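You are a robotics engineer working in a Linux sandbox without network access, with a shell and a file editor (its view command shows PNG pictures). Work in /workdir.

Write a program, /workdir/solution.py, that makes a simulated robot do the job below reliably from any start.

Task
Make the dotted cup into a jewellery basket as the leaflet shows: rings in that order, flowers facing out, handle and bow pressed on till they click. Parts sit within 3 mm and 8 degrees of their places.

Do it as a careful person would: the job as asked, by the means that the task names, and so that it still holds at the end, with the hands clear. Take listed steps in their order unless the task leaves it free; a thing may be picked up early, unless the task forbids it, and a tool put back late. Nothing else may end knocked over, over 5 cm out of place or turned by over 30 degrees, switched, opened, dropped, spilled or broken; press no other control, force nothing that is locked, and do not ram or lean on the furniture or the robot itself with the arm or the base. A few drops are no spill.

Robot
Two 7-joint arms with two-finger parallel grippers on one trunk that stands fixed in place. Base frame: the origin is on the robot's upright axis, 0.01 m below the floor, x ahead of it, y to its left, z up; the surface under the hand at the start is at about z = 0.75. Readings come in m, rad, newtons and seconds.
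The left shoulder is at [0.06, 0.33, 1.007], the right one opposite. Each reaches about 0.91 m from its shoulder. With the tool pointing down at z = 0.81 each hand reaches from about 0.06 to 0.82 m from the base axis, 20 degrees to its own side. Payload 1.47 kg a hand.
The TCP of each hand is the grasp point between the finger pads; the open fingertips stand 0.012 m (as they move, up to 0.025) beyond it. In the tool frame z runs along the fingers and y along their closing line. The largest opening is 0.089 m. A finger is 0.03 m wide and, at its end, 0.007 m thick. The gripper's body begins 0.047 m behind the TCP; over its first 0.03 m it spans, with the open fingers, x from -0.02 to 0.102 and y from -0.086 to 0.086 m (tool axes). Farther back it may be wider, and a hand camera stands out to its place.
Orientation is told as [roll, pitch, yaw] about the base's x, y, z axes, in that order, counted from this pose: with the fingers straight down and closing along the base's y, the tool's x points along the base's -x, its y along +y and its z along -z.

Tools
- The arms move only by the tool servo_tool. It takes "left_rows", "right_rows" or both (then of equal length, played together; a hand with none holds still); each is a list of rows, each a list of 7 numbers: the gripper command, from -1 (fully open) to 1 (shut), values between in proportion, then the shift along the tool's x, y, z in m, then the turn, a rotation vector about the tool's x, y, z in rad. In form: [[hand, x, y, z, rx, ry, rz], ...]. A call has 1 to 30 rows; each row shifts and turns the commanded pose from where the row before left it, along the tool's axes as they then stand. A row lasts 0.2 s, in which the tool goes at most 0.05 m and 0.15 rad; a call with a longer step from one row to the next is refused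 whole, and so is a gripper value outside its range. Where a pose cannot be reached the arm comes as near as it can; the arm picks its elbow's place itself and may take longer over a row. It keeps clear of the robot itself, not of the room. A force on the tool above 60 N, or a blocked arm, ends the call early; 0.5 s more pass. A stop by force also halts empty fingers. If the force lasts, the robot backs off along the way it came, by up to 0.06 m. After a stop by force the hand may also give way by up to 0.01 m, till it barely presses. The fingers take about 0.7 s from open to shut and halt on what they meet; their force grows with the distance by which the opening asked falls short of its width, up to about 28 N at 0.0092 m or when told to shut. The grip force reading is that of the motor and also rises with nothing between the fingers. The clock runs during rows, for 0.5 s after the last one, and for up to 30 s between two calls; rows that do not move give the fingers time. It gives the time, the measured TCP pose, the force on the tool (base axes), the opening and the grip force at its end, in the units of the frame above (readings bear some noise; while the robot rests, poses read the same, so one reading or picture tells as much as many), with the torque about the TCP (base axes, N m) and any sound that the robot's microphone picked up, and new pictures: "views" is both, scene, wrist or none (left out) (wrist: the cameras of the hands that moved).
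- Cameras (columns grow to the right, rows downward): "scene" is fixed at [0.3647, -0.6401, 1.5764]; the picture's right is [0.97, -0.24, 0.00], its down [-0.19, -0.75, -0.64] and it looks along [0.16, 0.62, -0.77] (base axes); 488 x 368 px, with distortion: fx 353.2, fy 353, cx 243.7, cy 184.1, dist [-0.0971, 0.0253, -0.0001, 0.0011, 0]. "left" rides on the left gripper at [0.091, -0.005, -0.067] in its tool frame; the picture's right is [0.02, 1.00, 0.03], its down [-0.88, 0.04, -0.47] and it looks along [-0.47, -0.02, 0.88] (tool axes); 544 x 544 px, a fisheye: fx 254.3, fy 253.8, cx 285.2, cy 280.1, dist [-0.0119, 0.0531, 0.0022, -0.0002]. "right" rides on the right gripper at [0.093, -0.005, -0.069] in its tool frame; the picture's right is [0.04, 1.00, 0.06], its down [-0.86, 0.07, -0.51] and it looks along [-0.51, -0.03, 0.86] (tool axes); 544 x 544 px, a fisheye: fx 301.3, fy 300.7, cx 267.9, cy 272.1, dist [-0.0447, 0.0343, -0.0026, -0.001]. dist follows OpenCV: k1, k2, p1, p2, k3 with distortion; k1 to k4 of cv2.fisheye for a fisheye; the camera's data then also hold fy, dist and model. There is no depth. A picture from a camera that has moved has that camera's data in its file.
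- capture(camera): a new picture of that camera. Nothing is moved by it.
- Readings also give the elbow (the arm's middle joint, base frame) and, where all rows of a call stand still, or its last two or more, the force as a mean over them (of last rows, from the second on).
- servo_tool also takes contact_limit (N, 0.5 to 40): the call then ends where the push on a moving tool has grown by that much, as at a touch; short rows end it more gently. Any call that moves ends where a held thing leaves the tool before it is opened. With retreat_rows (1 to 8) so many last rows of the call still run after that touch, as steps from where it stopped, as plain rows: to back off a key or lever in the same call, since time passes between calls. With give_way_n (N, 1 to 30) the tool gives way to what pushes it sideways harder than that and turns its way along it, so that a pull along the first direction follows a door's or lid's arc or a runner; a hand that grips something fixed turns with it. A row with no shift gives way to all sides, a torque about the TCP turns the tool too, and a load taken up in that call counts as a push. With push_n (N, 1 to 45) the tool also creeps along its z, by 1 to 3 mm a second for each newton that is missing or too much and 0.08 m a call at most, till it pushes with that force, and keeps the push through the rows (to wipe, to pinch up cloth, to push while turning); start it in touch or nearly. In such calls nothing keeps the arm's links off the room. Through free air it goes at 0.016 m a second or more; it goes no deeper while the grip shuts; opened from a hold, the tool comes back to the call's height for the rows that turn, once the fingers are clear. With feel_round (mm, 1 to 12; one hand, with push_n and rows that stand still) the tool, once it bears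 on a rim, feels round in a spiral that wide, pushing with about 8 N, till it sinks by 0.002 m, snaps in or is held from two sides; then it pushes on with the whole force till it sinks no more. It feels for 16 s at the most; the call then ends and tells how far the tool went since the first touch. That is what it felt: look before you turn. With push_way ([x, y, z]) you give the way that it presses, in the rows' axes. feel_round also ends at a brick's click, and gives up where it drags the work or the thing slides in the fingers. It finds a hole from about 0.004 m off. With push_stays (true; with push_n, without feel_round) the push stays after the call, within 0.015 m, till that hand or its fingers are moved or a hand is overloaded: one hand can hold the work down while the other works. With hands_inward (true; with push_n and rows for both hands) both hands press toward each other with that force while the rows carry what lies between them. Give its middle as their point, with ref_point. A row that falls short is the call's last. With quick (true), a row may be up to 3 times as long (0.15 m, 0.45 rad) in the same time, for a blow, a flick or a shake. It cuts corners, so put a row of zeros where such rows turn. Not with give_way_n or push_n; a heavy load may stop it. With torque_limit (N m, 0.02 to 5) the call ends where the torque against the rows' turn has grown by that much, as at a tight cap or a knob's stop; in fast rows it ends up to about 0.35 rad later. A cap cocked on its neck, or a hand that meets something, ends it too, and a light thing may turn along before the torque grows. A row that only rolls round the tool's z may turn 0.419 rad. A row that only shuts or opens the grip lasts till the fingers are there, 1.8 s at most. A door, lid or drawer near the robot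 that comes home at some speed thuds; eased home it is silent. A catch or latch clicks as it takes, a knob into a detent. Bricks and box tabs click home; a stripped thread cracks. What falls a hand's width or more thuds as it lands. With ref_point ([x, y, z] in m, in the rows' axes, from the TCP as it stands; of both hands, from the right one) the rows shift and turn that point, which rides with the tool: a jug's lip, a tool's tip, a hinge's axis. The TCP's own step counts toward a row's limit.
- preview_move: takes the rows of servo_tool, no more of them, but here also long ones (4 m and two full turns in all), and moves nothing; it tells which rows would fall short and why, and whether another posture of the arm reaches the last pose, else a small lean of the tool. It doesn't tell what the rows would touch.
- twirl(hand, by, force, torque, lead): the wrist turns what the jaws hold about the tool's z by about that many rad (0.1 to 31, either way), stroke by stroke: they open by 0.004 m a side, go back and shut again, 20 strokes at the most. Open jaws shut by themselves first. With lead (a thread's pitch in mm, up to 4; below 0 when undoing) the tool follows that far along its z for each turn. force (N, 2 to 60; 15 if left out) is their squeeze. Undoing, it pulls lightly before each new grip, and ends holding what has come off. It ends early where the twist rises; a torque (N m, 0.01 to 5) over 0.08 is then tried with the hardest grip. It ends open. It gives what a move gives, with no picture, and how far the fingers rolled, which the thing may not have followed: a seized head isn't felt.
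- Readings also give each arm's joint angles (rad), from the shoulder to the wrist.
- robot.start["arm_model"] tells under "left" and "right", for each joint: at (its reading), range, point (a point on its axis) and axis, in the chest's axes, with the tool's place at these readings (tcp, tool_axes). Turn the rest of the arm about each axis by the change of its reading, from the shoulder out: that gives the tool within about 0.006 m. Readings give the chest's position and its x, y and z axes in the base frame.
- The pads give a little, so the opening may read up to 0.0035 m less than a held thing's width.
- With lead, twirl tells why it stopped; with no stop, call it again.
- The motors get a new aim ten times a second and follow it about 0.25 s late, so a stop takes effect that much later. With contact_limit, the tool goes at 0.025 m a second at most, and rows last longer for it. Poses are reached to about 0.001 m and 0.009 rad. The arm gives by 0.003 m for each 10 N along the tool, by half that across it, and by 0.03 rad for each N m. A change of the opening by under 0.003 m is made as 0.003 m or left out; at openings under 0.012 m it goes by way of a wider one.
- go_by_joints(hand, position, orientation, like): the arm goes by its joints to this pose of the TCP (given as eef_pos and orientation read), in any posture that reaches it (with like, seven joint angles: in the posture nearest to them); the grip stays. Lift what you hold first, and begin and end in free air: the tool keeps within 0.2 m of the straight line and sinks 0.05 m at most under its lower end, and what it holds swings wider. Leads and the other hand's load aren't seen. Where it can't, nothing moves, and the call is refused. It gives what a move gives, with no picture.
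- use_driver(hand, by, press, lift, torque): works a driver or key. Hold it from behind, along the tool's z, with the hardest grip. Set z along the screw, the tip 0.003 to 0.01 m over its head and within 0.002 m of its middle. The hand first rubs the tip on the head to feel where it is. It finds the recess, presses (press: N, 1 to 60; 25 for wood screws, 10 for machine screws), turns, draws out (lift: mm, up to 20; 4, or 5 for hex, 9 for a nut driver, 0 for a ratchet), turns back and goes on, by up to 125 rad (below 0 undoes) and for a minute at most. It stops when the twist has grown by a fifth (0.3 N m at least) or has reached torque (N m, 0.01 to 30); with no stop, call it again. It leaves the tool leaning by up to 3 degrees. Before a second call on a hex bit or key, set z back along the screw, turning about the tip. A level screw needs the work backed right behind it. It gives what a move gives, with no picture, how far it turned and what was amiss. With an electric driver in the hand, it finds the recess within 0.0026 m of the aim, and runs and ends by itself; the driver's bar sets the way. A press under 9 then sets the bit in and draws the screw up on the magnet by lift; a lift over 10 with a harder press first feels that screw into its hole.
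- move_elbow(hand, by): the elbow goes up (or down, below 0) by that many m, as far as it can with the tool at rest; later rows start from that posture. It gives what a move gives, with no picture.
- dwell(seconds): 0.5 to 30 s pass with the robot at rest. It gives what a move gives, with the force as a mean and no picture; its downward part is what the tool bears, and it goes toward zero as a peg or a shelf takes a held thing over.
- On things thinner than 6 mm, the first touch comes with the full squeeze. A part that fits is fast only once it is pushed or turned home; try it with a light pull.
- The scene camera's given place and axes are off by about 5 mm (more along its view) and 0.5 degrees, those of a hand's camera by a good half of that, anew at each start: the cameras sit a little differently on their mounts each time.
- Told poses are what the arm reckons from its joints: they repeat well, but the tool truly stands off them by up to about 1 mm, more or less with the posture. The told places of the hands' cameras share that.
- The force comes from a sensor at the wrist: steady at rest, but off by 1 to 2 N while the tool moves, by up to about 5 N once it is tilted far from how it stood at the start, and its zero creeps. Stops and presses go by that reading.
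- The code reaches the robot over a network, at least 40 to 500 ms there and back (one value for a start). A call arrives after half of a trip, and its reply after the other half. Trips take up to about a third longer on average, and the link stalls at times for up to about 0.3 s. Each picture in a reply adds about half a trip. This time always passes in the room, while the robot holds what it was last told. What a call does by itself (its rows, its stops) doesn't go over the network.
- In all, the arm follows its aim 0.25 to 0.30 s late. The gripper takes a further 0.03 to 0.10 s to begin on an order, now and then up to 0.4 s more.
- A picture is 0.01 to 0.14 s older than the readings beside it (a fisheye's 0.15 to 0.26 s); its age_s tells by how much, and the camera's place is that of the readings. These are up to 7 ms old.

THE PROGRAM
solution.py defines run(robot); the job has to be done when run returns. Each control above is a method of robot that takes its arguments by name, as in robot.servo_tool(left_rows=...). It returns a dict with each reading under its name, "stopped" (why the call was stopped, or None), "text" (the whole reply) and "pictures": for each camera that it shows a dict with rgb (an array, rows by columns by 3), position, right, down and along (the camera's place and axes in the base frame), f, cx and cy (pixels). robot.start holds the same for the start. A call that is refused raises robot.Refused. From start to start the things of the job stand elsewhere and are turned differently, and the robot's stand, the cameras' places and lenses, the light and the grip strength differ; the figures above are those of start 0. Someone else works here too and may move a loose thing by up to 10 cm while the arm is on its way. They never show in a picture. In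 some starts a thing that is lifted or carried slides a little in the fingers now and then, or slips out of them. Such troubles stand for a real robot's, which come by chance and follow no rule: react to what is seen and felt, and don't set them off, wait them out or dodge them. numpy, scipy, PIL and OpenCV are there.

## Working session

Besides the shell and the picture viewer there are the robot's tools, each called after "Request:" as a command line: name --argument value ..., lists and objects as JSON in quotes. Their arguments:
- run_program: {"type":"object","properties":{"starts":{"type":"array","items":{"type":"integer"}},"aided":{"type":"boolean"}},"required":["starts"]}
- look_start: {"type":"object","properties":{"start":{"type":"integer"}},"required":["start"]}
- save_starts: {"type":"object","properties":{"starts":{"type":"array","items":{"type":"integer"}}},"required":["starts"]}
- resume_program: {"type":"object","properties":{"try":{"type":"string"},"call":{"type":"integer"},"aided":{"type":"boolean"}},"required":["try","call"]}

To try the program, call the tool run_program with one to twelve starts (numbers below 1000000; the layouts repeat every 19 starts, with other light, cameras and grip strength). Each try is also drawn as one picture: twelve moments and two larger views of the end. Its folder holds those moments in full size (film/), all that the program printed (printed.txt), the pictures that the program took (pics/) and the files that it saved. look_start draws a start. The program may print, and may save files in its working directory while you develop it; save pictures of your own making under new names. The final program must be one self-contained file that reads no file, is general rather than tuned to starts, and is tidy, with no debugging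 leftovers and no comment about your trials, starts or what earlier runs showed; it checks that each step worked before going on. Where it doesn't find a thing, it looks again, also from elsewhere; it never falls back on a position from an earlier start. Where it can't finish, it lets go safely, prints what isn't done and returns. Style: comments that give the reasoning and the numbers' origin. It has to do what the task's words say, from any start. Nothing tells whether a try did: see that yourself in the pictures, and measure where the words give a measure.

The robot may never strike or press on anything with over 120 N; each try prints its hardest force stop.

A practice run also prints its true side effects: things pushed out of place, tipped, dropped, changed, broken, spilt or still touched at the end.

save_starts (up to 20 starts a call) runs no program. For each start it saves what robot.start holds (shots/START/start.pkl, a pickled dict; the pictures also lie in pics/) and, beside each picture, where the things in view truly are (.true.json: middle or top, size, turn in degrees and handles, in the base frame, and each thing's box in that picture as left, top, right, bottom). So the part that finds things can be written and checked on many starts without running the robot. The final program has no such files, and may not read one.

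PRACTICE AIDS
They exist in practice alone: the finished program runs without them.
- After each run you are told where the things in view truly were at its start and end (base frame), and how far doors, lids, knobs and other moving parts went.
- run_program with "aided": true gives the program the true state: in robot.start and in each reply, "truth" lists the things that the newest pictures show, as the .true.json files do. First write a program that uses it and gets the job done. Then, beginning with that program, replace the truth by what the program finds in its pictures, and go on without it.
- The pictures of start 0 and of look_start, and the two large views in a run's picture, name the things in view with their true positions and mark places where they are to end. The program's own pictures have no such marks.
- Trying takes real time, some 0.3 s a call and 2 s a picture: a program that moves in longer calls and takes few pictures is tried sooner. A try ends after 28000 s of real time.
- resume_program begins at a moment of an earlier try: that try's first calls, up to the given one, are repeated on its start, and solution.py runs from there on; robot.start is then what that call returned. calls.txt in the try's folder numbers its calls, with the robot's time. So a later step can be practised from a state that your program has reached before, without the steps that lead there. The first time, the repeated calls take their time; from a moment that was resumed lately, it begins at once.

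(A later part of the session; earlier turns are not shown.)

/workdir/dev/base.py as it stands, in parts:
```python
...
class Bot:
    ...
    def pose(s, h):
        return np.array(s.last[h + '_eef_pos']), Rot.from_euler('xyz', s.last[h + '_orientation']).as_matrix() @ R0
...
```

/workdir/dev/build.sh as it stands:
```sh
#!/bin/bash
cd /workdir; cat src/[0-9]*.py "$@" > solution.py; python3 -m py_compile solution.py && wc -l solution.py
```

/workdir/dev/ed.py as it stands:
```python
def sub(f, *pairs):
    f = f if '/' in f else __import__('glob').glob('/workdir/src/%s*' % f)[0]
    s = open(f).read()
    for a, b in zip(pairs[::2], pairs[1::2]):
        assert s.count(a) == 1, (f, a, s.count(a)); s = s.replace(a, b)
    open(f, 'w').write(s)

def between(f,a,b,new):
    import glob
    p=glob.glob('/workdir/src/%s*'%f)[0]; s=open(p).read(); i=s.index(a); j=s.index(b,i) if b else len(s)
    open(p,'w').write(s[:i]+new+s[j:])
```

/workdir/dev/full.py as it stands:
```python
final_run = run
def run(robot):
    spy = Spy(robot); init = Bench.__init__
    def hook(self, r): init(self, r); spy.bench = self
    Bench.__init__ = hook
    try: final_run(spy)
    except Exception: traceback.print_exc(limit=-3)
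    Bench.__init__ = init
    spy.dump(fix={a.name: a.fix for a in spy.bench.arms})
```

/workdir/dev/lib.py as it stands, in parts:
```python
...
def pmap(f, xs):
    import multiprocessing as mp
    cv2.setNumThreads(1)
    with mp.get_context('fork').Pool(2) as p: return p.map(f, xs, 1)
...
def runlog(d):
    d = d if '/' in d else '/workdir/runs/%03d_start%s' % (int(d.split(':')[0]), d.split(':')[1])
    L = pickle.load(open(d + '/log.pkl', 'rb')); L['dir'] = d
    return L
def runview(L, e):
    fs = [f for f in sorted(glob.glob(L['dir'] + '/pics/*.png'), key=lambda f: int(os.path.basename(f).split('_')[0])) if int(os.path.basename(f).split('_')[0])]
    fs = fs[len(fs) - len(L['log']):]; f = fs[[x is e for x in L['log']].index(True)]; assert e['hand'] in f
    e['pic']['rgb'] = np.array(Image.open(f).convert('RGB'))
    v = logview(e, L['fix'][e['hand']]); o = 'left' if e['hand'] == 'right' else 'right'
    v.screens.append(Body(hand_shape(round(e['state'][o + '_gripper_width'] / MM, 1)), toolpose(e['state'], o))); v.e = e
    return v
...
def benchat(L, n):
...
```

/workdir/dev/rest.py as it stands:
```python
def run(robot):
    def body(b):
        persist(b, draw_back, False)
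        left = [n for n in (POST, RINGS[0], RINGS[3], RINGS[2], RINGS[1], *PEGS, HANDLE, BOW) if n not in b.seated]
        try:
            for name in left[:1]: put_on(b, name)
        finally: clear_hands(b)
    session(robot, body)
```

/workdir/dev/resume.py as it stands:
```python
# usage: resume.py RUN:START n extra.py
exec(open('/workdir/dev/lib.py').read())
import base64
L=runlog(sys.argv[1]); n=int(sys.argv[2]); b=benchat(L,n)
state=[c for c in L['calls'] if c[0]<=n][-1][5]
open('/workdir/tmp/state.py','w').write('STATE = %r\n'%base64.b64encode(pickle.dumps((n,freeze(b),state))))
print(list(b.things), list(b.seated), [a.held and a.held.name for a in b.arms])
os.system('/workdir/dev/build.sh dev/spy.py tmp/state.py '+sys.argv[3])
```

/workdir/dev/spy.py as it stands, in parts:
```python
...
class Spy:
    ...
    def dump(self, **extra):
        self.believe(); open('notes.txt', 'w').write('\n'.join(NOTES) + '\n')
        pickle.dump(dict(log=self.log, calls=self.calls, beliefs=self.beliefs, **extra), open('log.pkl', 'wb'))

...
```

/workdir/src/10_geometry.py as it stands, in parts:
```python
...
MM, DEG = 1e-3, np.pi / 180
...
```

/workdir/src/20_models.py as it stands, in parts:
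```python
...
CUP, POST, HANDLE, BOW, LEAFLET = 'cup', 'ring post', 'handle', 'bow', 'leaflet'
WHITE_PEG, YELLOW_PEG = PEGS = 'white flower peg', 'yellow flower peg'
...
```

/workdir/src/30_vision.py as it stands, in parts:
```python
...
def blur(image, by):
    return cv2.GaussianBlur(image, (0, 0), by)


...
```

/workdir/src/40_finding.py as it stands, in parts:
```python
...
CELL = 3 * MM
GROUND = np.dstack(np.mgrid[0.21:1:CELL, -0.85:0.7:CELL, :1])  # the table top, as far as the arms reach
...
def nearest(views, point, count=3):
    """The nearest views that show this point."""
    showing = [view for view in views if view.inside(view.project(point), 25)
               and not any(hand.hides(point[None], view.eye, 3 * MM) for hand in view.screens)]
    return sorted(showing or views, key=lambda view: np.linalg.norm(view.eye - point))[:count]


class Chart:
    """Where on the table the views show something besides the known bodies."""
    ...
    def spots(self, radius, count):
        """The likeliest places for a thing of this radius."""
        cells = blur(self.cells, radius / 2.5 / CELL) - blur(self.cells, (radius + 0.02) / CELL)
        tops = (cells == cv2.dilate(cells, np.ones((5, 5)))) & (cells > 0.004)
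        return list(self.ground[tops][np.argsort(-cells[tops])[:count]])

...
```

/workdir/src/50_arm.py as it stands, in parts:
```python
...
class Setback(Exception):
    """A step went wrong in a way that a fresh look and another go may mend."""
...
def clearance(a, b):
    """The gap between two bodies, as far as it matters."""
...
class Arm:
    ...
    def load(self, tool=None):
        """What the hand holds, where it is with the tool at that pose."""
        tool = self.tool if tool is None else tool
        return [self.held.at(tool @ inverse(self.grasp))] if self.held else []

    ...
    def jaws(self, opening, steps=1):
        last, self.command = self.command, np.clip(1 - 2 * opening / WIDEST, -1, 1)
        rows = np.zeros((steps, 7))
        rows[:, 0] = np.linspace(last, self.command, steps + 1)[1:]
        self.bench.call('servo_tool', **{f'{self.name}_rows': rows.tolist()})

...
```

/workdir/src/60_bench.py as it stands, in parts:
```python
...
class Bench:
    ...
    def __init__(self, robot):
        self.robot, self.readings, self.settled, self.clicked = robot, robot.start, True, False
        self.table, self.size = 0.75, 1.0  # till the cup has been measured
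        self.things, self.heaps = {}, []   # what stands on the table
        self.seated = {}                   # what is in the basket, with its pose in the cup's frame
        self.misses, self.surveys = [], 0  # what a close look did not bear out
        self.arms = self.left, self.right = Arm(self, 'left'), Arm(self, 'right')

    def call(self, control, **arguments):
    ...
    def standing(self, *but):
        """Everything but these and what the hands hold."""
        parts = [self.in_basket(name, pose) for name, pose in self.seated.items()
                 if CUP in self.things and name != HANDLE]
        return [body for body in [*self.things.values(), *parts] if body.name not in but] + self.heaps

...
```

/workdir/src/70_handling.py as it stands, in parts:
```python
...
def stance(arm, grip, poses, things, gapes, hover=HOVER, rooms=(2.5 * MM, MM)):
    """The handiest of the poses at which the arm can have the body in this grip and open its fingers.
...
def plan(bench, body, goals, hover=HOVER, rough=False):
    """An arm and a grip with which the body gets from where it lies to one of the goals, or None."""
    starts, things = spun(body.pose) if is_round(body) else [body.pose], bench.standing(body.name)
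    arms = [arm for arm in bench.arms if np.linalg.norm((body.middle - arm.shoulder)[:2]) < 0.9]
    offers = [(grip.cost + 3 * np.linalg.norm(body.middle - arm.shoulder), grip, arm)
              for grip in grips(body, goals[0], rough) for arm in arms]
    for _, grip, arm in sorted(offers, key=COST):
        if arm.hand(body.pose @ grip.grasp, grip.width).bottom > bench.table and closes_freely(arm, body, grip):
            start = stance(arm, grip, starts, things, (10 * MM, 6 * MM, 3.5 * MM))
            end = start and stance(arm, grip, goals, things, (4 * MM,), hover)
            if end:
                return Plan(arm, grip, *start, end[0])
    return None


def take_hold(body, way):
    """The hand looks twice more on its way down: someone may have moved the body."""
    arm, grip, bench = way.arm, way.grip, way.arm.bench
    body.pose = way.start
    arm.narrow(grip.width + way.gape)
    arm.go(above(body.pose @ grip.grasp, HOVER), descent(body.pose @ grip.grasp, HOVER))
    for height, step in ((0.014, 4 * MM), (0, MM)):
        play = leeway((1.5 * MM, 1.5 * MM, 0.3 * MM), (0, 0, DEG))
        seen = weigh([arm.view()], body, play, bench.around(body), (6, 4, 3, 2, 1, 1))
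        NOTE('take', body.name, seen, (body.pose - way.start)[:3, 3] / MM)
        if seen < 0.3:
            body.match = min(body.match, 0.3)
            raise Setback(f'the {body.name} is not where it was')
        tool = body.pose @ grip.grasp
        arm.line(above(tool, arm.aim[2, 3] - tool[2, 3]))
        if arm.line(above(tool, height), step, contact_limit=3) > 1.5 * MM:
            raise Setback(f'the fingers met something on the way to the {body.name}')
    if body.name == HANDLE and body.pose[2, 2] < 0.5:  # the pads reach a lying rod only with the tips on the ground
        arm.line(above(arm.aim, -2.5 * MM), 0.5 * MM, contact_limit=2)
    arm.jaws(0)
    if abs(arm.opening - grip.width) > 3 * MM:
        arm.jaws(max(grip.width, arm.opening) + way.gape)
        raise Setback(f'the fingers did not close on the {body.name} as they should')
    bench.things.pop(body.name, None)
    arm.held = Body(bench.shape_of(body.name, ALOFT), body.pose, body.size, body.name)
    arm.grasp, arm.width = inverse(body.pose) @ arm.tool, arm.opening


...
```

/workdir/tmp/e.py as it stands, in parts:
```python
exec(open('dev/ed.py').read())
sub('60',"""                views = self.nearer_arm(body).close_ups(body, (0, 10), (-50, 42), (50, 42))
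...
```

```bash
cd /workdir && python3 - <<'E'
exec(open('dev/ed.py').read())
sub('60',"""        self.misses, self.surveys = [], 0  # what a close look did not bear out
""","""        self.misses, self.surveys = [], 0  # what a close look did not bear out
        self.fumbles = collections.defaultdict(list)  # the grasps that failed on each thing
""")
sub('70',"""    \"\"\"An arm and a grip with which the body gets from where it lies to one of the goals, or None.\"\"\"
    starts, things""","""    \"\"\"An arm and a grip with which the body gets from where it lies to one of the goals, or None.

    After a grasp has failed, one that is unlike it is preferred, and the fingers open less.
    \"\"\"
    def doubts(grip):
        return sum(np.linalg.norm((grip.grasp - grasp)[:3, 2:] * (0.03, 1)) < 4.5 * MM for grasp in fumbles)

    fumbles = bench.fumbles[body.name]
    gapes = (10 * MM, 6 * MM, 3.5 * MM)[len(fumbles) % 3:]
    starts, things""",
"offers = [(grip.cost + 3 * np","offers = [(grip.cost + doubts(grip) + 3 * np",
"stance(arm, grip, starts, things, (10 * MM, 6 * MM, 3.5 * MM))","stance(arm, grip, starts, things, gapes)",
"""            raise Setback(f'the fingers met""","""            bench.fumbles[body.name].append(grip.grasp)
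            raise Setback(f'the fingers met""",
"""        arm.jaws(max(grip.width, arm.opening) + way.gape)
""","""        bench.fumbles[body.name].append(grip.grasp)
        arm.jaws(max(grip.width, arm.opening) + way.gape)
""")
E
python3 dev/resume.py 29:313 490 dev/rest.py
```

```text
2161 solution.py
['leaflet', 'ring board', 'trim board', 'handle', 'bow', 'yellow flower peg', 'white flower peg', 'cup'] ['ring post', 'gold ring', 'blue stone ring', 'red stone ring', 'silver ring'] [None, None]
```

Request:
resume_program --try "029_start313" --call 490 --aided true

```text
start 313: the program ran to its end; ended at 900 s after 87 calls; force stops 0; side effects: none; picture: runs/030_start313/film.png
truly, at the start (base frame, m): basket body middle [0.693, 0.028, 0.757], turned -65.0 degrees; ring post middle [0.703, 0.206, 0.76], turned 102.0 degrees; wide gold ring middle [0.544, 0.229, 0.748], turned -69.0 degrees; blue stone ring middle [0.609, 0.231, 0.748], turned 112.0 degrees; red stone ring middle [0.542, 0.294, 0.748], turned -54.0 degrees; wide silver ring middle [0.607, 0.296, 0.748], turned -23.0 degrees; white flower peg middle [0.528, -0.216, 0.743], turned -22.0 degrees; yellow flower peg middle [0.657, -0.227, 0.743], turned -71.0 degrees; arched handle middle [0.634, -0.168, 0.783], turned -73.0 degrees; white bow middle [0.657, -0.348, 0.738], turned -49.0 degrees; trim board middle [0.62, -0.211, 0.746], turned -73.0 degrees; ring board middle [0.616, 0.297, 0.742], turned -88.0 degrees; jewellery basket leaflet middle [0.898, 0.008, 0.866], turned -84.0 degrees
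truly, at the end (base frame, m): basket body middle [0.379, -0.002, 0.757], turned -89.0 degrees; ring post middle [0.379, -0.002, 0.76], turned 41.0 degrees; wide silver ring middle [0.38, -0.002, 0.761], turned -63.0 degrees; white flower peg middle [0.342, -0.003, 0.78], turned -89.0 degrees; yellow flower peg middle [0.657, -0.227, 0.743], turned -71.0 degrees; arched handle middle [0.634, -0.168, 0.783], turned -73.0 degrees; white bow middle [0.657, -0.348, 0.738], turned -49.0 degrees; ring board middle [0.616, 0.297, 0.742], turned -88.0 degrees; trim board middle [0.62, -0.211, 0.746], turned -73.0 degrees
Setback: the fingers met something on the way to the white flower peg.
899.5 577 10
```

```bash
cd /workdir && dev/build.sh dev/spy.py dev/full.py; (while sleep 20; do free -m | awk 'NR==2{print $7}'; done > tmp/free.txt 2>&1 & echo $! > tmp/free.pid)
```

```text
2161 solution.py
```

Request:
run_program --starts '[310,314,320,321,322,323,324,325,326,327,328,329]' --aided true

```text
start 310: the program ran to its end; ended at 1599 s after 854 calls; force stops 0; side effects: none; picture: runs/031_start310/film.png
truly, at the start (base frame, m): basket body middle [0.713, 0.106, 0.765], turned -53.0 degrees; ring post middle [0.733, 0.307, 0.768], turned -95.0 degrees; wide gold ring middle [0.581, 0.347, 0.756], turned -70.0 degrees; red stone ring middle [0.66, 0.296, 0.756], turned 169.0 degrees; wide silver ring middle [0.595, 0.282, 0.756], turned -10.0 degrees; white flower peg middle [0.643, -0.296, 0.756], turned 138.0 degrees; yellow flower peg middle [0.707, -0.146, 0.751], turned 102.0 degrees; arched handle middle [0.786, -0.172, 0.791], turned -112.0 degrees; white bow middle [0.704, -0.255, 0.751], turned 82.0 degrees; white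 t-shirt middle [0.719, -0.678, 0.769], its own corners (two of the hem, then the upper outer ends) [[0.784, -0.685, 0.742], [0.74, -0.604, 0.742], [0.706, -0.583, 0.742], [0.777, -0.751, 0.742]], the middle of its top edge [0.617, -0.675, 0.743], 20% lying open
truly, at the end (base frame, m): basket body middle [0.378, 0.001, 0.765], turned -88.0 degrees; ring post middle [0.377, 0.001, 0.768], turned -131.0 degrees; wide gold ring middle [0.377, 0.0, 0.752], turned -136.0 degrees; blue stone ring middle [0.378, 0.001, 0.758], turned -33.0 degrees; red stone ring middle [0.378, 0.001, 0.763], turned 167.0 degrees; wide silver ring middle [0.377, 0.001, 0.769], turned -53.0 degrees; white flower peg middle [0.339, -0.001, 0.789], turned -88.0 degrees; yellow flower peg middle [0.416, 0.002, 0.789], turned 91.0 degrees; arched handle middle [0.378, 0.001, 0.812], turned -88.0 degrees; white bow middle [0.378, 0.001, 0.859], turned -88.0 degrees; ring board middle [0.656, 0.363, 0.749], turned -78.0 degrees
Setback: the blue stone ring slipped out of the fingers.
Setback: the blue stone ring slipped out of the fingers.
The basket is finished.

start 314: the program ran to its end; ended at 1305 s after 848 calls; force stops 0; side effects: none; picture: runs/031_start314/film.png
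truly, at the start (base frame, m): basket body middle [0.722, 0.083, 0.763], turned -76.0 degrees; ring post middle [0.839, 0.26, 0.767], turned 60.0 degrees; wide gold ring middle [0.737, 0.194, 0.754], turned 77.0 degrees; blue stone ring middle [0.666, 0.199, 0.754], turned -78.0 degrees; red stone ring middle [0.742, 0.264, 0.754], turned -44.0 degrees; wide silver ring middle [0.671, 0.269, 0.754], turned -17.0 degrees; white flower peg middle [0.573, -0.278, 0.746], turned -32.0 degrees; yellow flower peg middle [0.666, -0.138, 0.748], turned 163.0 degrees; arched handle middle [0.748, -0.143, 0.791], turned -91.0 degrees; white bow middle [0.738, -0.256, 0.748], turned -15.0 degrees; trim board middle [0.714, -0.182, 0.751], turned -91.0 degrees
truly, at the end (base frame, m): basket body middle [0.38, 0.002, 0.763], turned -89.0 degrees; ring post middle [0.381, 0.002, 0.767], turned 30.0 degrees; yellow flower peg middle [0.421, 0.002, 0.789], turned 90.0 degrees; arched handle middle [0.38, 0.002, 0.814], turned -89.0 degrees; white bow middle [0.38, 0.002, 0.863], turned -89.0 degrees
Setback: the ring post is not where it was.
The basket is finished.

start 320: the program ran to its end; ended at 1264 s after 846 calls; force stops 0; side effects: none; picture: runs/031_start320/film.png
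truly, at the start (base frame, m): basket body middle [0.708, -0.108, 0.76], turned -126.0 degrees; ring post middle [0.857, 0.207, 0.764], turned 33.0 degrees; wide gold ring middle [0.662, 0.193, 0.751], turned 52.0 degrees; blue stone ring middle [0.718, 0.156, 0.751], turned 72.0 degrees; red stone ring middle [0.756, 0.213, 0.751], turned 95.0 degrees; wide silver ring middle [0.699, 0.25, 0.751], turned -41.0 degrees; white flower peg middle [0.519, -0.303, 0.746], turned 129.0 degrees; yellow flower peg middle [0.733, -0.237, 0.746], turned -115.0 degrees; arched handle middle [0.664, -0.298, 0.787], turned -95.0 degrees; white bow middle [0.623, -0.279, 0.746], turned -88.0 degrees; trim board middle [0.634, -0.335, 0.749], turned -95.0 degrees
truly, at the end (base frame, m): basket body middle [0.381, 0.001, 0.76], turned -89.0 degrees; ring post middle [0.381, 0.002, 0.764], turned -132.0 degrees; wide gold ring middle [0.382, 0.001, 0.747], turned 7.0 degrees; blue stone ring middle [0.381, 0.003, 0.753], turned 44.0 degrees; red stone ring middle [0.381, 0.002, 0.759], turned 85.0 degrees; wide silver ring middle [0.381, 0.002, 0.765], turned -87.0 degrees; white flower peg middle [0.342, 0.0, 0.785], turned -88.0 degrees; yellow flower peg middle [0.421, 0.002, 0.785], turned 91.0 degrees; arched handle middle [0.381, 0.001, 0.809], turned 91.0 degrees; white bow middle [0.381, 0.001, 0.856], turned -89.0 degrees; trim board middle [0.634, -0.335, 0.749], turned -95.0 degrees
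The basket is finished.

start 321: the program ran to its end; ended at 1941 s after 1033 calls; force stops 0; side effects: none; picture: runs/031_start321/film.png
truly, at the start (base frame, m): basket body middle [0.62, 0.084, 0.774], turned -62.0 degrees; ring post middle [0.652, 0.408, 0.777], turned -33.0 degrees; wide gold ring middle [0.501, 0.331, 0.763], turned -74.0 degrees; blue stone ring middle [0.576, 0.337, 0.763], turned 114.0 degrees; red stone ring middle [0.582, 0.262, 0.763], turned -44.0 degrees; wide silver ring middle [0.507, 0.256, 0.763], turned -24.0 degrees; white flower peg middle [0.507, -0.314, 0.758], turned -136.0 degrees; yellow flower peg middle [0.649, -0.347, 0.758], turned -18.0 degrees; arched handle middle [0.637, -0.242, 0.803], turned -90.0 degrees; white bow middle [0.546, -0.186, 0.758], turned 76.0 degrees; trim board middle [0.608, -0.286, 0.761], turned -90.0 degrees
truly, at the end (base frame, m): basket body middle [0.62, 0.084, 0.774], turned -62.0 degrees; ring post middle [0.652, 0.408, 0.777], turned -33.0 degrees; wide gold ring middle [0.501, 0.331, 0.763], turned -74.0 degrees; blue stone ring middle [0.576, 0.337, 0.763], turned 114.0 degrees; red stone ring middle [0.582, 0.262, 0.763], turned -44.0 degrees; wide silver ring middle [0.507, 0.256, 0.763], turned -24.0 degrees; white flower peg middle [0.507, -0.314, 0.758], turned -136.0 degrees; yellow flower peg middle [0.649, -0.347, 0.758], turned -18.0 degrees; arched handle middle [0.637, -0.242, 0.803], turned -90.0 degrees; white bow middle [0.546, -0.186, 0.758], turned 76.0 degrees; ring board middle [0.587, 0.338, 0.756], turned -85.0 degrees; trim board middle [0.608, -0.286, 0.761], turned -90.0 degrees
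Setback: the cup is nowhere to be seen.
Setback: the cup is nowhere to be seen.
Setback: the cup is nowhere to be seen.
Setback: the cup is nowhere to be seen.
Setback: the cup is nowhere to be seen.
Setback: the cup is nowhere to be seen.
Setback: the cup is nowhere to be seen.
Setback: the cup is nowhere to be seen.
Cannot go on: the cup is nowhere to be seen.
Not in place: ring post, gold ring, silver ring, red stone ring, blue stone ring, white flower peg, yellow flower peg, handle, bow.

start 322: the program ran to its end; ended at 1338 s after 780 calls; force stops 0; side effects: none; picture: runs/031_start322/film.png
truly, at the start (base frame, m): basket body middle [0.634, 0.096, 0.775], turned -98.0 degrees; ring post middle [0.527, 0.409, 0.779], turned -140.0 degrees; wide gold ring middle [0.539, 0.335, 0.765], turned -52.0 degrees; blue stone ring middle [0.635, 0.295, 0.765], turned 143.0 degrees; red stone ring middle [0.607, 0.363, 0.765], turned 167.0 degrees; wide silver ring middle [0.567, 0.267, 0.765], turned -173.0 degrees; white flower peg middle [0.557, -0.105, 0.76], turned -52.0 degrees; yellow flower peg middle [0.658, -0.277, 0.76], turned 67.0 degrees; arched handle middle [0.696, -0.118, 0.804], turned -94.0 degrees; white bow middle [0.787, -0.118, 0.76], turned -91.0 degrees; white t-shirt middle [0.639, -0.681, 0.776], its own corners (two of the hem, then the upper outer ends) [[0.703, -0.691, 0.75], [0.664, -0.608, 0.75], [0.631, -0.585, 0.75], [0.692, -0.757, 0.75]], the middle of its top edge [0.537, -0.672, 0.75], 20% lying open; ring board middle [0.617, 0.367, 0.758], turned -68.0 degrees
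truly, at the end (base frame, m): basket body middle [0.382, 0.001, 0.775], turned -90.0 degrees; ring post middle [0.382, 0.002, 0.779], turned 159.0 degrees; wide gold ring middle [0.38, 0.0, 0.761], turned -104.0 degrees; blue stone ring middle [0.381, 0.001, 0.767], turned 131.0 degrees; red stone ring middle [0.382, 0.002, 0.774], turned 155.0 degrees; wide silver ring middle [0.382, 0.002, 0.78], turned 128.0 degrees; white flower peg middle [0.34, 0.002, 0.802], turned -91.0 degrees; yellow flower peg middle [0.425, 0.002, 0.802], turned 91.0 degrees; arched handle middle [0.382, 0.001, 0.827], turned 90.0 degrees; white bow middle [0.382, 0.001, 0.879], turned -89.0 degrees; ring board middle [0.617, 0.367, 0.758], turned -68.0 degrees
The basket is finished.

start 323: the program ran to its end; ended at 1232 s after 769 calls; force stops 0; side effects: none; picture: runs/031_start323/film.png
truly, at the start (base frame, m): basket body middle [0.631, 0.037, 0.774], turned -88.0 degrees; ring post middle [0.707, 0.161, 0.777], turned -99.0 degrees; wide gold ring middle [0.557, 0.164, 0.765], turned -87.0 degrees; blue stone ring middle [0.624, 0.166, 0.765], turned 124.0 degrees; red stone ring middle [0.622, 0.233, 0.765], turned 159.0 degrees; wide silver ring middle [0.555, 0.231, 0.765], turned 175.0 degrees; white flower peg middle [0.475, -0.36, 0.76], turned -165.0 degrees; yellow flower peg middle [0.549, -0.177, 0.765], turned -41.0 degrees; arched handle middle [0.627, -0.286, 0.801], turned -97.0 degrees; white bow middle [0.72, -0.32, 0.76], turned 27.0 degrees; trim board middle [0.596, -0.321, 0.762], turned -97.0 degrees; ring board middle [0.632, 0.233, 0.758], turned -89.0 degrees
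truly, at the end (base frame, m): basket body middle [0.381, -0.001, 0.774], turned -86.0 degrees; ring post middle [0.381, 0.0, 0.777], turned -108.0 degrees; wide silver ring middle [0.383, 0.0, 0.778], turned 170.0 degrees; white flower peg middle [0.343, -0.003, 0.798], turned -87.0 degrees; yellow flower peg middle [0.42, 0.002, 0.798], turned 94.0 degrees; arched handle middle [0.381, -0.001, 0.822], turned 94.0 degrees; white bow middle [0.381, -0.001, 0.869], turned -86.0 degrees; trim board middle [0.599, -0.32, 0.762], turned -96.0 degrees; ring board middle [0.632, 0.233, 0.758], turned -89.0 degrees
The basket is finished.

start 324: the program ran to its end; ended at 1245 s after 798 calls; force stops 0; side effects: none; picture: runs/031_start324/film.png
truly, at the start (base frame, m): basket body middle [0.668, 0.041, 0.756], turned -78.0 degrees; ring post middle [0.757, 0.155, 0.759], turned -100.0 degrees; wide gold ring middle [0.624, 0.274, 0.747], turned -115.0 degrees; blue stone ring middle [0.686, 0.252, 0.747], turned -91.0 degrees; red stone ring middle [0.602, 0.211, 0.747], turned -42.0 degrees; wide silver ring middle [0.664, 0.189, 0.747], turned 151.0 degrees; white flower peg middle [0.519, -0.257, 0.747], turned 39.0 degrees; yellow flower peg middle [0.586, -0.236, 0.742], turned -117.0 degrees; arched handle middle [0.693, -0.249, 0.782], turned -96.0 degrees; white bow middle [0.734, -0.153, 0.737], turned 147.0 degrees; trim board middle [0.664, -0.284, 0.745], turned -96.0 degrees; ring board middle [0.695, 0.249, 0.74], turned -109.0 degrees
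truly, at the end (base frame, m): basket body middle [0.38, -0.001, 0.756], turned -87.0 degrees; ring post middle [0.38, -0.001, 0.759], turned 97.0 degrees; wide silver ring middle [0.38, 0.0, 0.76], turned 120.0 degrees; white flower peg middle [0.342, -0.004, 0.78], turned -84.0 degrees; yellow flower peg middle [0.418, 0.001, 0.78], turned 91.0 degrees; arched handle middle [0.38, -0.001, 0.803], turned 93.0 degrees; white bow middle [0.38, -0.001, 0.85], turned -87.0 degrees; trim board middle [0.663, -0.284, 0.745], turned -96.0 degrees
The basket is finished.

start 325: the program ran to its end; ended at 1147 s after 653 calls; force stops 0; side effects: none; picture: runs/031_start325/film.png
truly, at the start (base frame, m): basket body middle [0.689, -0.093, 0.758], turned -87.0 degrees; ring post middle [0.755, 0.164, 0.762], turned 15.0 degrees; wide gold ring middle [0.703, 0.149, 0.749], turned -80.0 degrees; blue stone ring middle [0.634, 0.157, 0.749], turned -80.0 degrees; red stone ring middle [0.695, 0.079, 0.749], turned 132.0 degrees; wide silver ring middle [0.625, 0.088, 0.749], turned 138.0 degrees; white flower peg middle [0.512, -0.332, 0.743], turned 125.0 degrees; yellow flower peg middle [0.599, -0.365, 0.743], turned -126.0 degrees; arched handle middle [0.664, -0.267, 0.786], turned -112.0 degrees; white bow middle [0.671, -0.338, 0.743], turned 166.0 degrees; trim board middle [0.624, -0.293, 0.746], turned -112.0 degrees
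truly, at the end (base frame, m): basket body middle [0.379, 0.0, 0.758], turned -89.0 degrees; ring post middle [0.379, 0.0, 0.762], turned 90.0 degrees; yellow flower peg middle [0.575, 0.023, 0.74], turned -29.0 degrees; arched handle middle [0.664, -0.267, 0.786], turned -112.0 degrees; white bow middle [0.671, -0.338, 0.743], turned 166.0 degrees; trim board middle [0.624, -0.293, 0.746], turned -112.0 degrees
Setback: the yellow flower peg slipped out of the fingers.
Setback: no hand can take the yellow flower peg as it lies.
Setback: no hand can take the yellow flower peg as it lies.
Setback: no hand can take the yellow flower peg as it lies.
Setback: no hand can take the yellow flower peg as it lies.
Setback: no hand can take the yellow flower peg as it lies.
Setback: no hand can take the yellow flower peg as it lies.
Setback: no hand can take the yellow flower peg as it lies.
Cannot go on: no hand can take the yellow flower peg as it lies.
Not in place: yellow flower peg, handle, bow.

start 326: the program ran to its end; ended at 1451 s after 927 calls; force stops 0; side effects: none; picture: runs/031_start326/film.png
truly, at the start (base frame, m): basket body middle [0.717, -0.238, 0.761], turned -97.0 degrees; ring post middle [0.794, -0.046, 0.764], turned 109.0 degrees; wide gold ring middle [0.722, 0.056, 0.75], turned 70.0 degrees; blue stone ring middle [0.706, -0.016, 0.75], turned 86.0 degrees; red stone ring middle [0.65, 0.073, 0.75], turned 119.0 degrees; wide silver ring middle [0.633, 0.0, 0.75], turned 138.0 degrees; white flower peg middle [0.441, -0.481, 0.75], turned 130.0 degrees; yellow flower peg middle [0.606, -0.504, 0.745], turned 54.0 degrees; arched handle middle [0.631, -0.52, 0.79], turned -110.0 degrees; white bow middle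 [0.507, -0.561, 0.745], turned -99.0 degrees; ring board middle [0.733, 0.054, 0.743], turned -103.0 degrees; trim board middle [0.588, -0.549, 0.748], turned -110.0 degrees
truly, at the end (base frame, m): basket body middle [0.395, -0.007, 0.761], turned -91.0 degrees; ring post middle [0.395, -0.007, 0.764], turned -86.0 degrees; wide silver ring middle [0.395, -0.007, 0.765], turned 153.0 degrees; white flower peg middle [0.352, -0.006, 0.787], turned -92.0 degrees; yellow flower peg middle [0.438, -0.008, 0.787], turned 90.0 degrees; arched handle middle [0.395, -0.007, 0.814], turned 89.0 degrees; white bow middle [0.395, -0.007, 0.866], turned -90.0 degrees; trim board middle [0.588, -0.549, 0.748], turned -110.0 degrees
Setback: the cup slipped out of the fingers.
Setback: the blue stone ring slipped out of the fingers.
Setback: the white flower peg slipped out of the fingers.
The basket is finished.

start 327: the program ran to its end; ended at 1273 s after 761 calls; force stops 0; side effects: none; picture: runs/031_start327/film.png
truly, at the start (base frame, m): basket body middle [0.712, -0.04, 0.776], turned -84.0 degrees; ring post middle [0.688, 0.332, 0.78], turned -58.0 degrees; wide gold ring middle [0.629, 0.25, 0.766], turned -105.0 degrees; blue stone ring middle [0.7, 0.22, 0.766], turned 91.0 degrees; red stone ring middle [0.599, 0.18, 0.766], turned -51.0 degrees; wide silver ring middle [0.668, 0.15, 0.766], turned 160.0 degrees; white flower peg middle [0.427, -0.299, 0.76], turned 2.0 degrees; yellow flower peg middle [0.581, -0.403, 0.76], turned -62.0 degrees; arched handle middle [0.62, -0.263, 0.806], turned -109.0 degrees; white bow middle [0.573, -0.24, 0.76], turned 27.0 degrees; ring board middle [0.708, 0.215, 0.758],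 turned -114.0 degrees; trim board middle [0.578, -0.294, 0.763], turned -109.0 degrees
truly, at the end (base frame, m): basket body middle [0.381, 0.002, 0.776], turned -88.0 degrees; ring post middle [0.381, 0.002, 0.78], turned -69.0 degrees; wide silver ring middle [0.381, 0.003, 0.781], turned 150.0 degrees; white flower peg middle [0.338, 0.001, 0.804], turned -89.0 degrees; yellow flower peg middle [0.425, 0.003, 0.804], turned 91.0 degrees; arched handle middle [0.381, 0.002, 0.83], turned 92.0 degrees; white bow middle [0.381, 0.002, 0.883], turned -89.0 degrees; trim board middle [0.578, -0.293, 0.763], turned -110.0 degrees
The basket is finished.

start 328: the program ran to its end; ended at 1150 s after 748 calls; force stops 0; side effects: none; picture: runs/031_start328/film.png
truly, at the start (base frame, m): basket body middle [0.685, 0.124, 0.757], turned -96.0 degrees; ring post middle [0.812, 0.378, 0.76], turned 45.0 degrees; wide gold ring middle [0.692, 0.336, 0.747], turned 91.0 degrees; blue stone ring middle [0.627, 0.262, 0.747], turned 107.0 degrees; red stone ring middle [0.697, 0.267, 0.747], turned -19.0 degrees; wide silver ring middle [0.622, 0.331, 0.747], turned 176.0 degrees; white flower peg middle [0.513, -0.19, 0.747], turned 16.0 degrees; yellow flower peg middle [0.81, -0.132, 0.742], turned 49.0 degrees; arched handle middle [0.703, -0.161, 0.784], turned -103.0 degrees; white bow middle [0.627, -0.292, 0.742], turned 165.0 degrees; ring board middle [0.702, 0.337, 0.74], turned -86.0 degrees
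truly, at the end (base frame, m): basket body middle [0.38, -0.002, 0.757], turned -89.0 degrees; ring post middle [0.38, -0.002, 0.76], turned -148.0 degrees; wide silver ring middle [0.38, -0.002, 0.761], turned 116.0 degrees; white flower peg middle [0.34, -0.003, 0.782], turned -88.0 degrees; yellow flower peg middle [0.42, -0.002, 0.782], turned 90.0 degrees; arched handle middle [0.38, -0.002, 0.807], turned 91.0 degrees; white bow middle [0.38, -0.002, 0.856], turned -89.0 degrees
The basket is finished.

start 329: the program ran to its end; ended at 1273 s after 860 calls; force stops 0; side effects: none; picture: runs/031_start329/film.png
truly, at the start (base frame, m): basket body middle [0.713, 0.106, 0.765], turned -53.0 degrees; ring post middle [0.733, 0.307, 0.768], turned -95.0 degrees; wide gold ring middle [0.581, 0.347, 0.756], turned -70.0 degrees; blue stone ring middle [0.646, 0.361, 0.756], turned -50.0 degrees; red stone ring middle [0.66, 0.296, 0.756], turned 169.0 degrees; wide silver ring middle [0.595, 0.282, 0.756], turned -10.0 degrees; white flower peg middle [0.643, -0.296, 0.756], turned 138.0 degrees; yellow flower peg middle [0.707, -0.146, 0.751], turned 102.0 degrees; arched handle middle [0.786, -0.172, 0.791], turned -112.0 degrees; white bow middle [0.704, -0.255, 0.751], turned 82.0 degrees; ring board middle [0.656, 0.363, 0.749], turned -78.0 degrees
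truly, at the end (base frame, m): basket body middle [0.37, -0.001, 0.765], turned -91.0 degrees; ring post middle [0.37, -0.001, 0.768], turned -115.0 degrees; wide gold ring middle [0.369, -0.001, 0.752], turned -110.0 degrees; blue stone ring middle [0.369, 0.0, 0.758], turned -108.0 degrees; red stone ring middle [0.369, 0.0, 0.763], turned 92.0 degrees; wide silver ring middle [0.37, -0.001, 0.769], turned -73.0 degrees; white flower peg middle [0.331, -0.001, 0.789], turned -89.0 degrees; yellow flower peg middle [0.408, -0.002, 0.789], turned 89.0 degrees; arched handle middle [0.37, -0.001, 0.812], turned -91.0 degrees; white bow middle [0.37, -0.001, 0.859], turned -91.0 degrees; ring board middle [0.656, 0.363, 0.749], turned -78.0 degrees
Setback: the ring post slipped out of the fingers.
The basket is finished.
```

```bash
cd /workdir && kill $(cat tmp/free.pid); sort -n tmp/free.txt | head -1; head -24 runs/031_start321/notes.txt; grep -E "cup" runs/031_start321/notes.txt | sed -n 8,20p; grep yellow runs/031_start325/notes.txt | head -12; python3 - <<'E'
exec(open('/workdir/dev/lib.py').read())
L=runlog('31:321'); print([(e['n'],e['where'].split('/')[-1]) for e in L['log'] if 55<e['n']<100], L['beliefs'][90][2], L['beliefs'][90][3]['size'], L['log'][20]['truth']['basket body'])
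E
```

```text
710
60: locate leaflet 0.96 [0.87 0.04 0.88]
60: locate cup 0.18 [ 0.51 -0.67  0.78]
60: locate ring board 0.37 [0.58 0.33 0.76]
60: locate trim board 0.38 [ 0.62 -0.28  0.76]
60: locate ring post 0.55 [0.65 0.41 0.78]
60: locate handle 0.5 [ 0.64 -0.25  0.8 ]
60: locate gold ring 0.73 [0.58 0.34 0.77]
60: locate silver ring 0.76 [0.58 0.26 0.77]
60: locate red stone ring 0.71 [0.51 0.26 0.77]
60: locate blue stone ring 0.56 [ 0.65 -0.35  0.76]
60: locate bow 0.61 [ 0.55 -0.19  0.76]
60: locate yellow flower peg 0.32 [ 0.53 -0.21  0.76]
60: locate white flower peg 0.68 [ 0.51 -0.31  0.76]
112: locate cup 0.15 [ 0.4  -0.69  0.77]
112: locate ring board 0.25 [0.58 0.25 0.76]
112: locate trim board 0.37 [ 0.6  -0.28  0.76]
112: locate yellow flower peg 0.27 [ 0.64 -0.22  0.77]
149: locate cup 0.12 [ 0.52 -0.19  0.76]
149: locate ring board 0.18 [ 0.65 -0.29  0.76]
149: locate trim board 0.38 [ 0.6  -0.28  0.76]
149: locate yellow flower peg 0.32 [ 0.65 -0.21  0.75]
189: locate cup 0.12 [ 0.53 -0.19  0.77]
189: locate ring board 0.18 [ 0.65 -0.29  0.76]
189: locate trim board 0.38 [ 0.6  -0.28  0.76]
311: locate cup 0.13 [ 0.4  -0.69  0.77]
311: SETBACK the cup is nowhere to be seen
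345: locate cup 0.12 [ 0.85 -0.21  0.78]
385: locate cup 0.13 [ 0.53 -0.19  0.77]
429: locate cup 0.14 [ 0.51 -0.19  0.77]
429: SETBACK the cup is nowhere to be seen
468: locate cup 0.12 [ 0.51 -0.2   0.77]
506: locate cup 0.14 [ 0.4  -0.69  0.78]
549: locate cup 0.14 [ 0.4  -0.69  0.77]
549: SETBACK the cup is nowhere to be seen
590: locate cup 0.13 [ 0.55 -0.74  0.77]
630: locate cup 0.16 [ 0.41 -0.69  0.78]
668: locate cup 0.16 [ 0.56 -0.79  0.78]
60: locate yellow flower peg 0.73 [ 0.6  -0.36  0.74]
514: inspect yellow flower peg 0.74 [ 0.6  -0.36  0.74]
520: take yellow flower peg 0.84 [ 0.02 -0.14  0.02]
524: take yellow flower peg 0.82 [ 0.09 -0.52 -0.03]
531: load yellow flower peg 0.8 [ 0.26 -0.17 -0.02] 0.0
534: SETBACK the yellow flower peg slipped out of the fingers
551: review yellow flower peg 0.13 [22.18 29.41 35.78] [  0.11   5.13 -36.86]
551: sits yellow flower peg 0.11 [ 2.27  0.99 -0.05]
561: locate yellow flower peg 0.61 [0.57 0.02 0.74]
573: inspect yellow flower peg 0.59 [0.57 0.02 0.74]
573: SETBACK no hand can take the yellow flower peg as it lies
586: inspect yellow flower peg 0.58 [0.58 0.02 0.74]
[(58, 'tour'), (64, 'read_leaflet'), (70, 'read_leaflet'), (75, 'tour'), (78, 'tour'), (82, 'tour'), (86, 'tour'), (89, 'tour'), (94, 'tour'), (97, 'tour')] 0.7484875960745977 1.0 {'name': 'basket body', 'centre': [0.62, 0.084, 0.774], 'size': [0.084, 0.084, 0.055], 'yaw': -62.0, 'tilt': 0, 'foot_top_z': [0.746, 0.801]}
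```

```bash
cd /workdir && python3 - <<'E'
exec(open('/workdir/dev/lib.py').read())
L=runlog('31:321'); b=benchat(L,62); views=[runview(L,e) for e in L['log'] if e['n']<60 and 'sight_fingers' not in e['where']]
ch=Chart(views,b.table,[b.things[LEAFLET]]); print(np.round(ch.spots(0.05,10),3)[:,:2].tolist())
im=cv2.applyColorMap(np.uint8(np.clip(ch.cells/0.06,0,1)*255),cv2.COLORMAP_VIRIDIS)[::-1,::-1,::-1]
v=nearest(views,np.array([0.62,0.084,0.75]))[0]
W=Image.new('RGB',(517*2+530,530)); W.paste(Image.fromarray(cv2.resize(im,None,fx=2,fy=2)),(0,0)); W.paste(Image.fromarray(v.raw),(1034,0)); W.save('tmp/a.png')
L=runlog('31:325'); b=benchat(L,574); x=b.things[YELLOW_PEG]
print('down',-x.pose[2,:3],(x.bottom-b.table)/MM,[(o.name,round(clearance(x,o)/MM,1)) for o in b.standing(x.name) if clearance(x,o)<0.029],L['log'][-1]['truth'][YELLOW_PEG],b.table)
E
```

```text
[[0.54, -0.19], [0.522, -0.655], [0.513, -0.31], [0.645, -0.286], [0.642, -0.205], [0.633, 0.056], [0.609, 0.107], [0.651, -0.346], [0.507, 0.254], [0.582, 0.26]]
down [ 0.7178 -0.6959  0.023 ] 0.0 [('ring board', np.float64(3.6))] {'name': 'yellow flower peg', 'centre': [0.575, 0.023, 0.74], 'size': [0.022, 0.012, 0.032], 'yaw': -29.0, 'tilt': 90, 'foot_top_z': [0.728, 0.752]} 0.7326295262146351
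```

View /workdir/tmp/a.png

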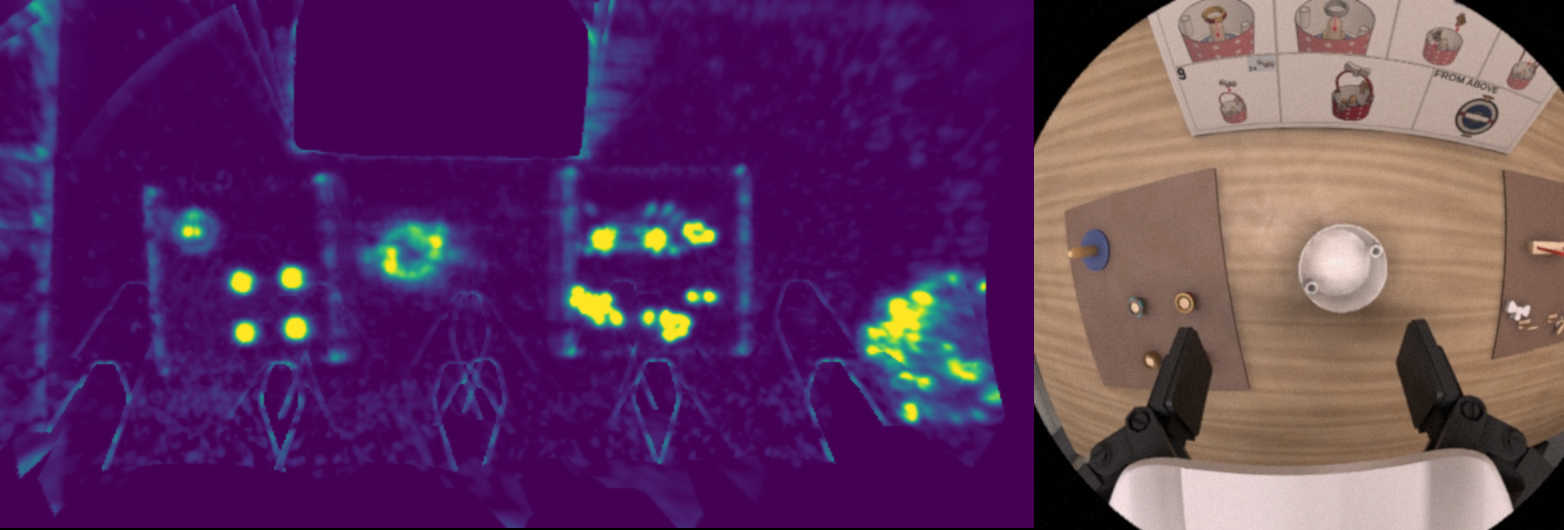

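```bash
cd /workdir && cat > dev/d13.py <<'E'
exec(open('/workdir/dev/lib.py').read())
def one(d):
    L=runlog(d); n0=[c[0] for c in L['calls'] if 'read_leaflet' in c[2]]
    if not n0 or L['calls'][0][0]>3: return None
    b=benchat(L,n0[0]+1); es=[e for e in L['log'] if e['n']<n0[0] and 'sight_fingers' not in e['where']][:10]; views=[runview(L,e) for e in es]
    t=es[-1]['truth'].get('basket body')
    return t and (d.split('/')[-1],Chart(views,b.things[LEAFLET].pose[2,3],[b.things[LEAFLET]]).cells,t['centre'])
R=[r for r in pmap(one,[d[:-8] for d in sorted(glob.glob('/workdir/runs/0[23]*/log.pkl'))]) if r]
pickle.dump(R,open('/workdir/tmp/charts.pkl','wb')); print(len(R))
E
python3 dev/d13.py; cat > dev/d14.py <<'E'
exec(open('/workdir/dev/lib.py').read())
R=pickle.load(open('/workdir/tmp/charts.pkl','rb'))
for cap,radius in ((1,0.05),(1,0.07),(1,0.085),(0.04,0.07),(0.025,0.06),(0.025,0.07)):
    ranks=[];offs=[]
    for d,cells,c in R:
        ch=Chart.__new__(Chart); ch.ground=GROUND; ch.cells=np.minimum(cells,cap)
        cl=blur(ch.cells, radius / 2.5 / CELL) - blur(ch.cells, (radius + 0.02) / CELL)
        s=np.array(ch.spots(radius,30)); e=np.abs(s[:,:2]-c[:2]).max(1); ranks.append(int(e.argmin())); offs.append(int(e.min()*1000))
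    print(cap,radius,sorted(ranks)[-12:],sorted(offs)[-12:])
E
python3 dev/d14.py
```

```text
60
1 0.05 [3, 3, 3, 3, 4, 4, 4, 4, 4, 5, 5, 6] [21, 21, 21, 21, 21, 21, 22, 23, 23, 23, 25, 25]
1 0.07 [2, 2, 2, 2, 2, 2, 2, 2, 2, 2, 2, 2] [5, 6, 6, 6, 6, 6, 7, 7, 8, 10, 11, 11]
1 0.085 [2, 2, 2, 2, 2, 2, 2, 2, 2, 2, 2, 2] [3, 3, 3, 4, 4, 4, 4, 5, 6, 7, 8, 8]
0.04 0.07 [1, 1, 1, 1, 1, 1, 1, 1, 1, 1, 1, 1] [5, 5, 6, 6, 6, 6, 6, 7, 7, 8, 8, 9]
0.025 0.06 [0, 0, 0, 0, 0, 0, 1, 1, 1, 1, 1, 1] [6, 6, 7, 7, 8, 8, 8, 8, 9, 10, 12, 13]
0.025 0.07 [1, 1, 1, 1, 1, 1, 1, 1, 1, 1, 1, 1] [5, 5, 6, 6, 6, 6, 6, 6, 6, 6, 7, 7]
```

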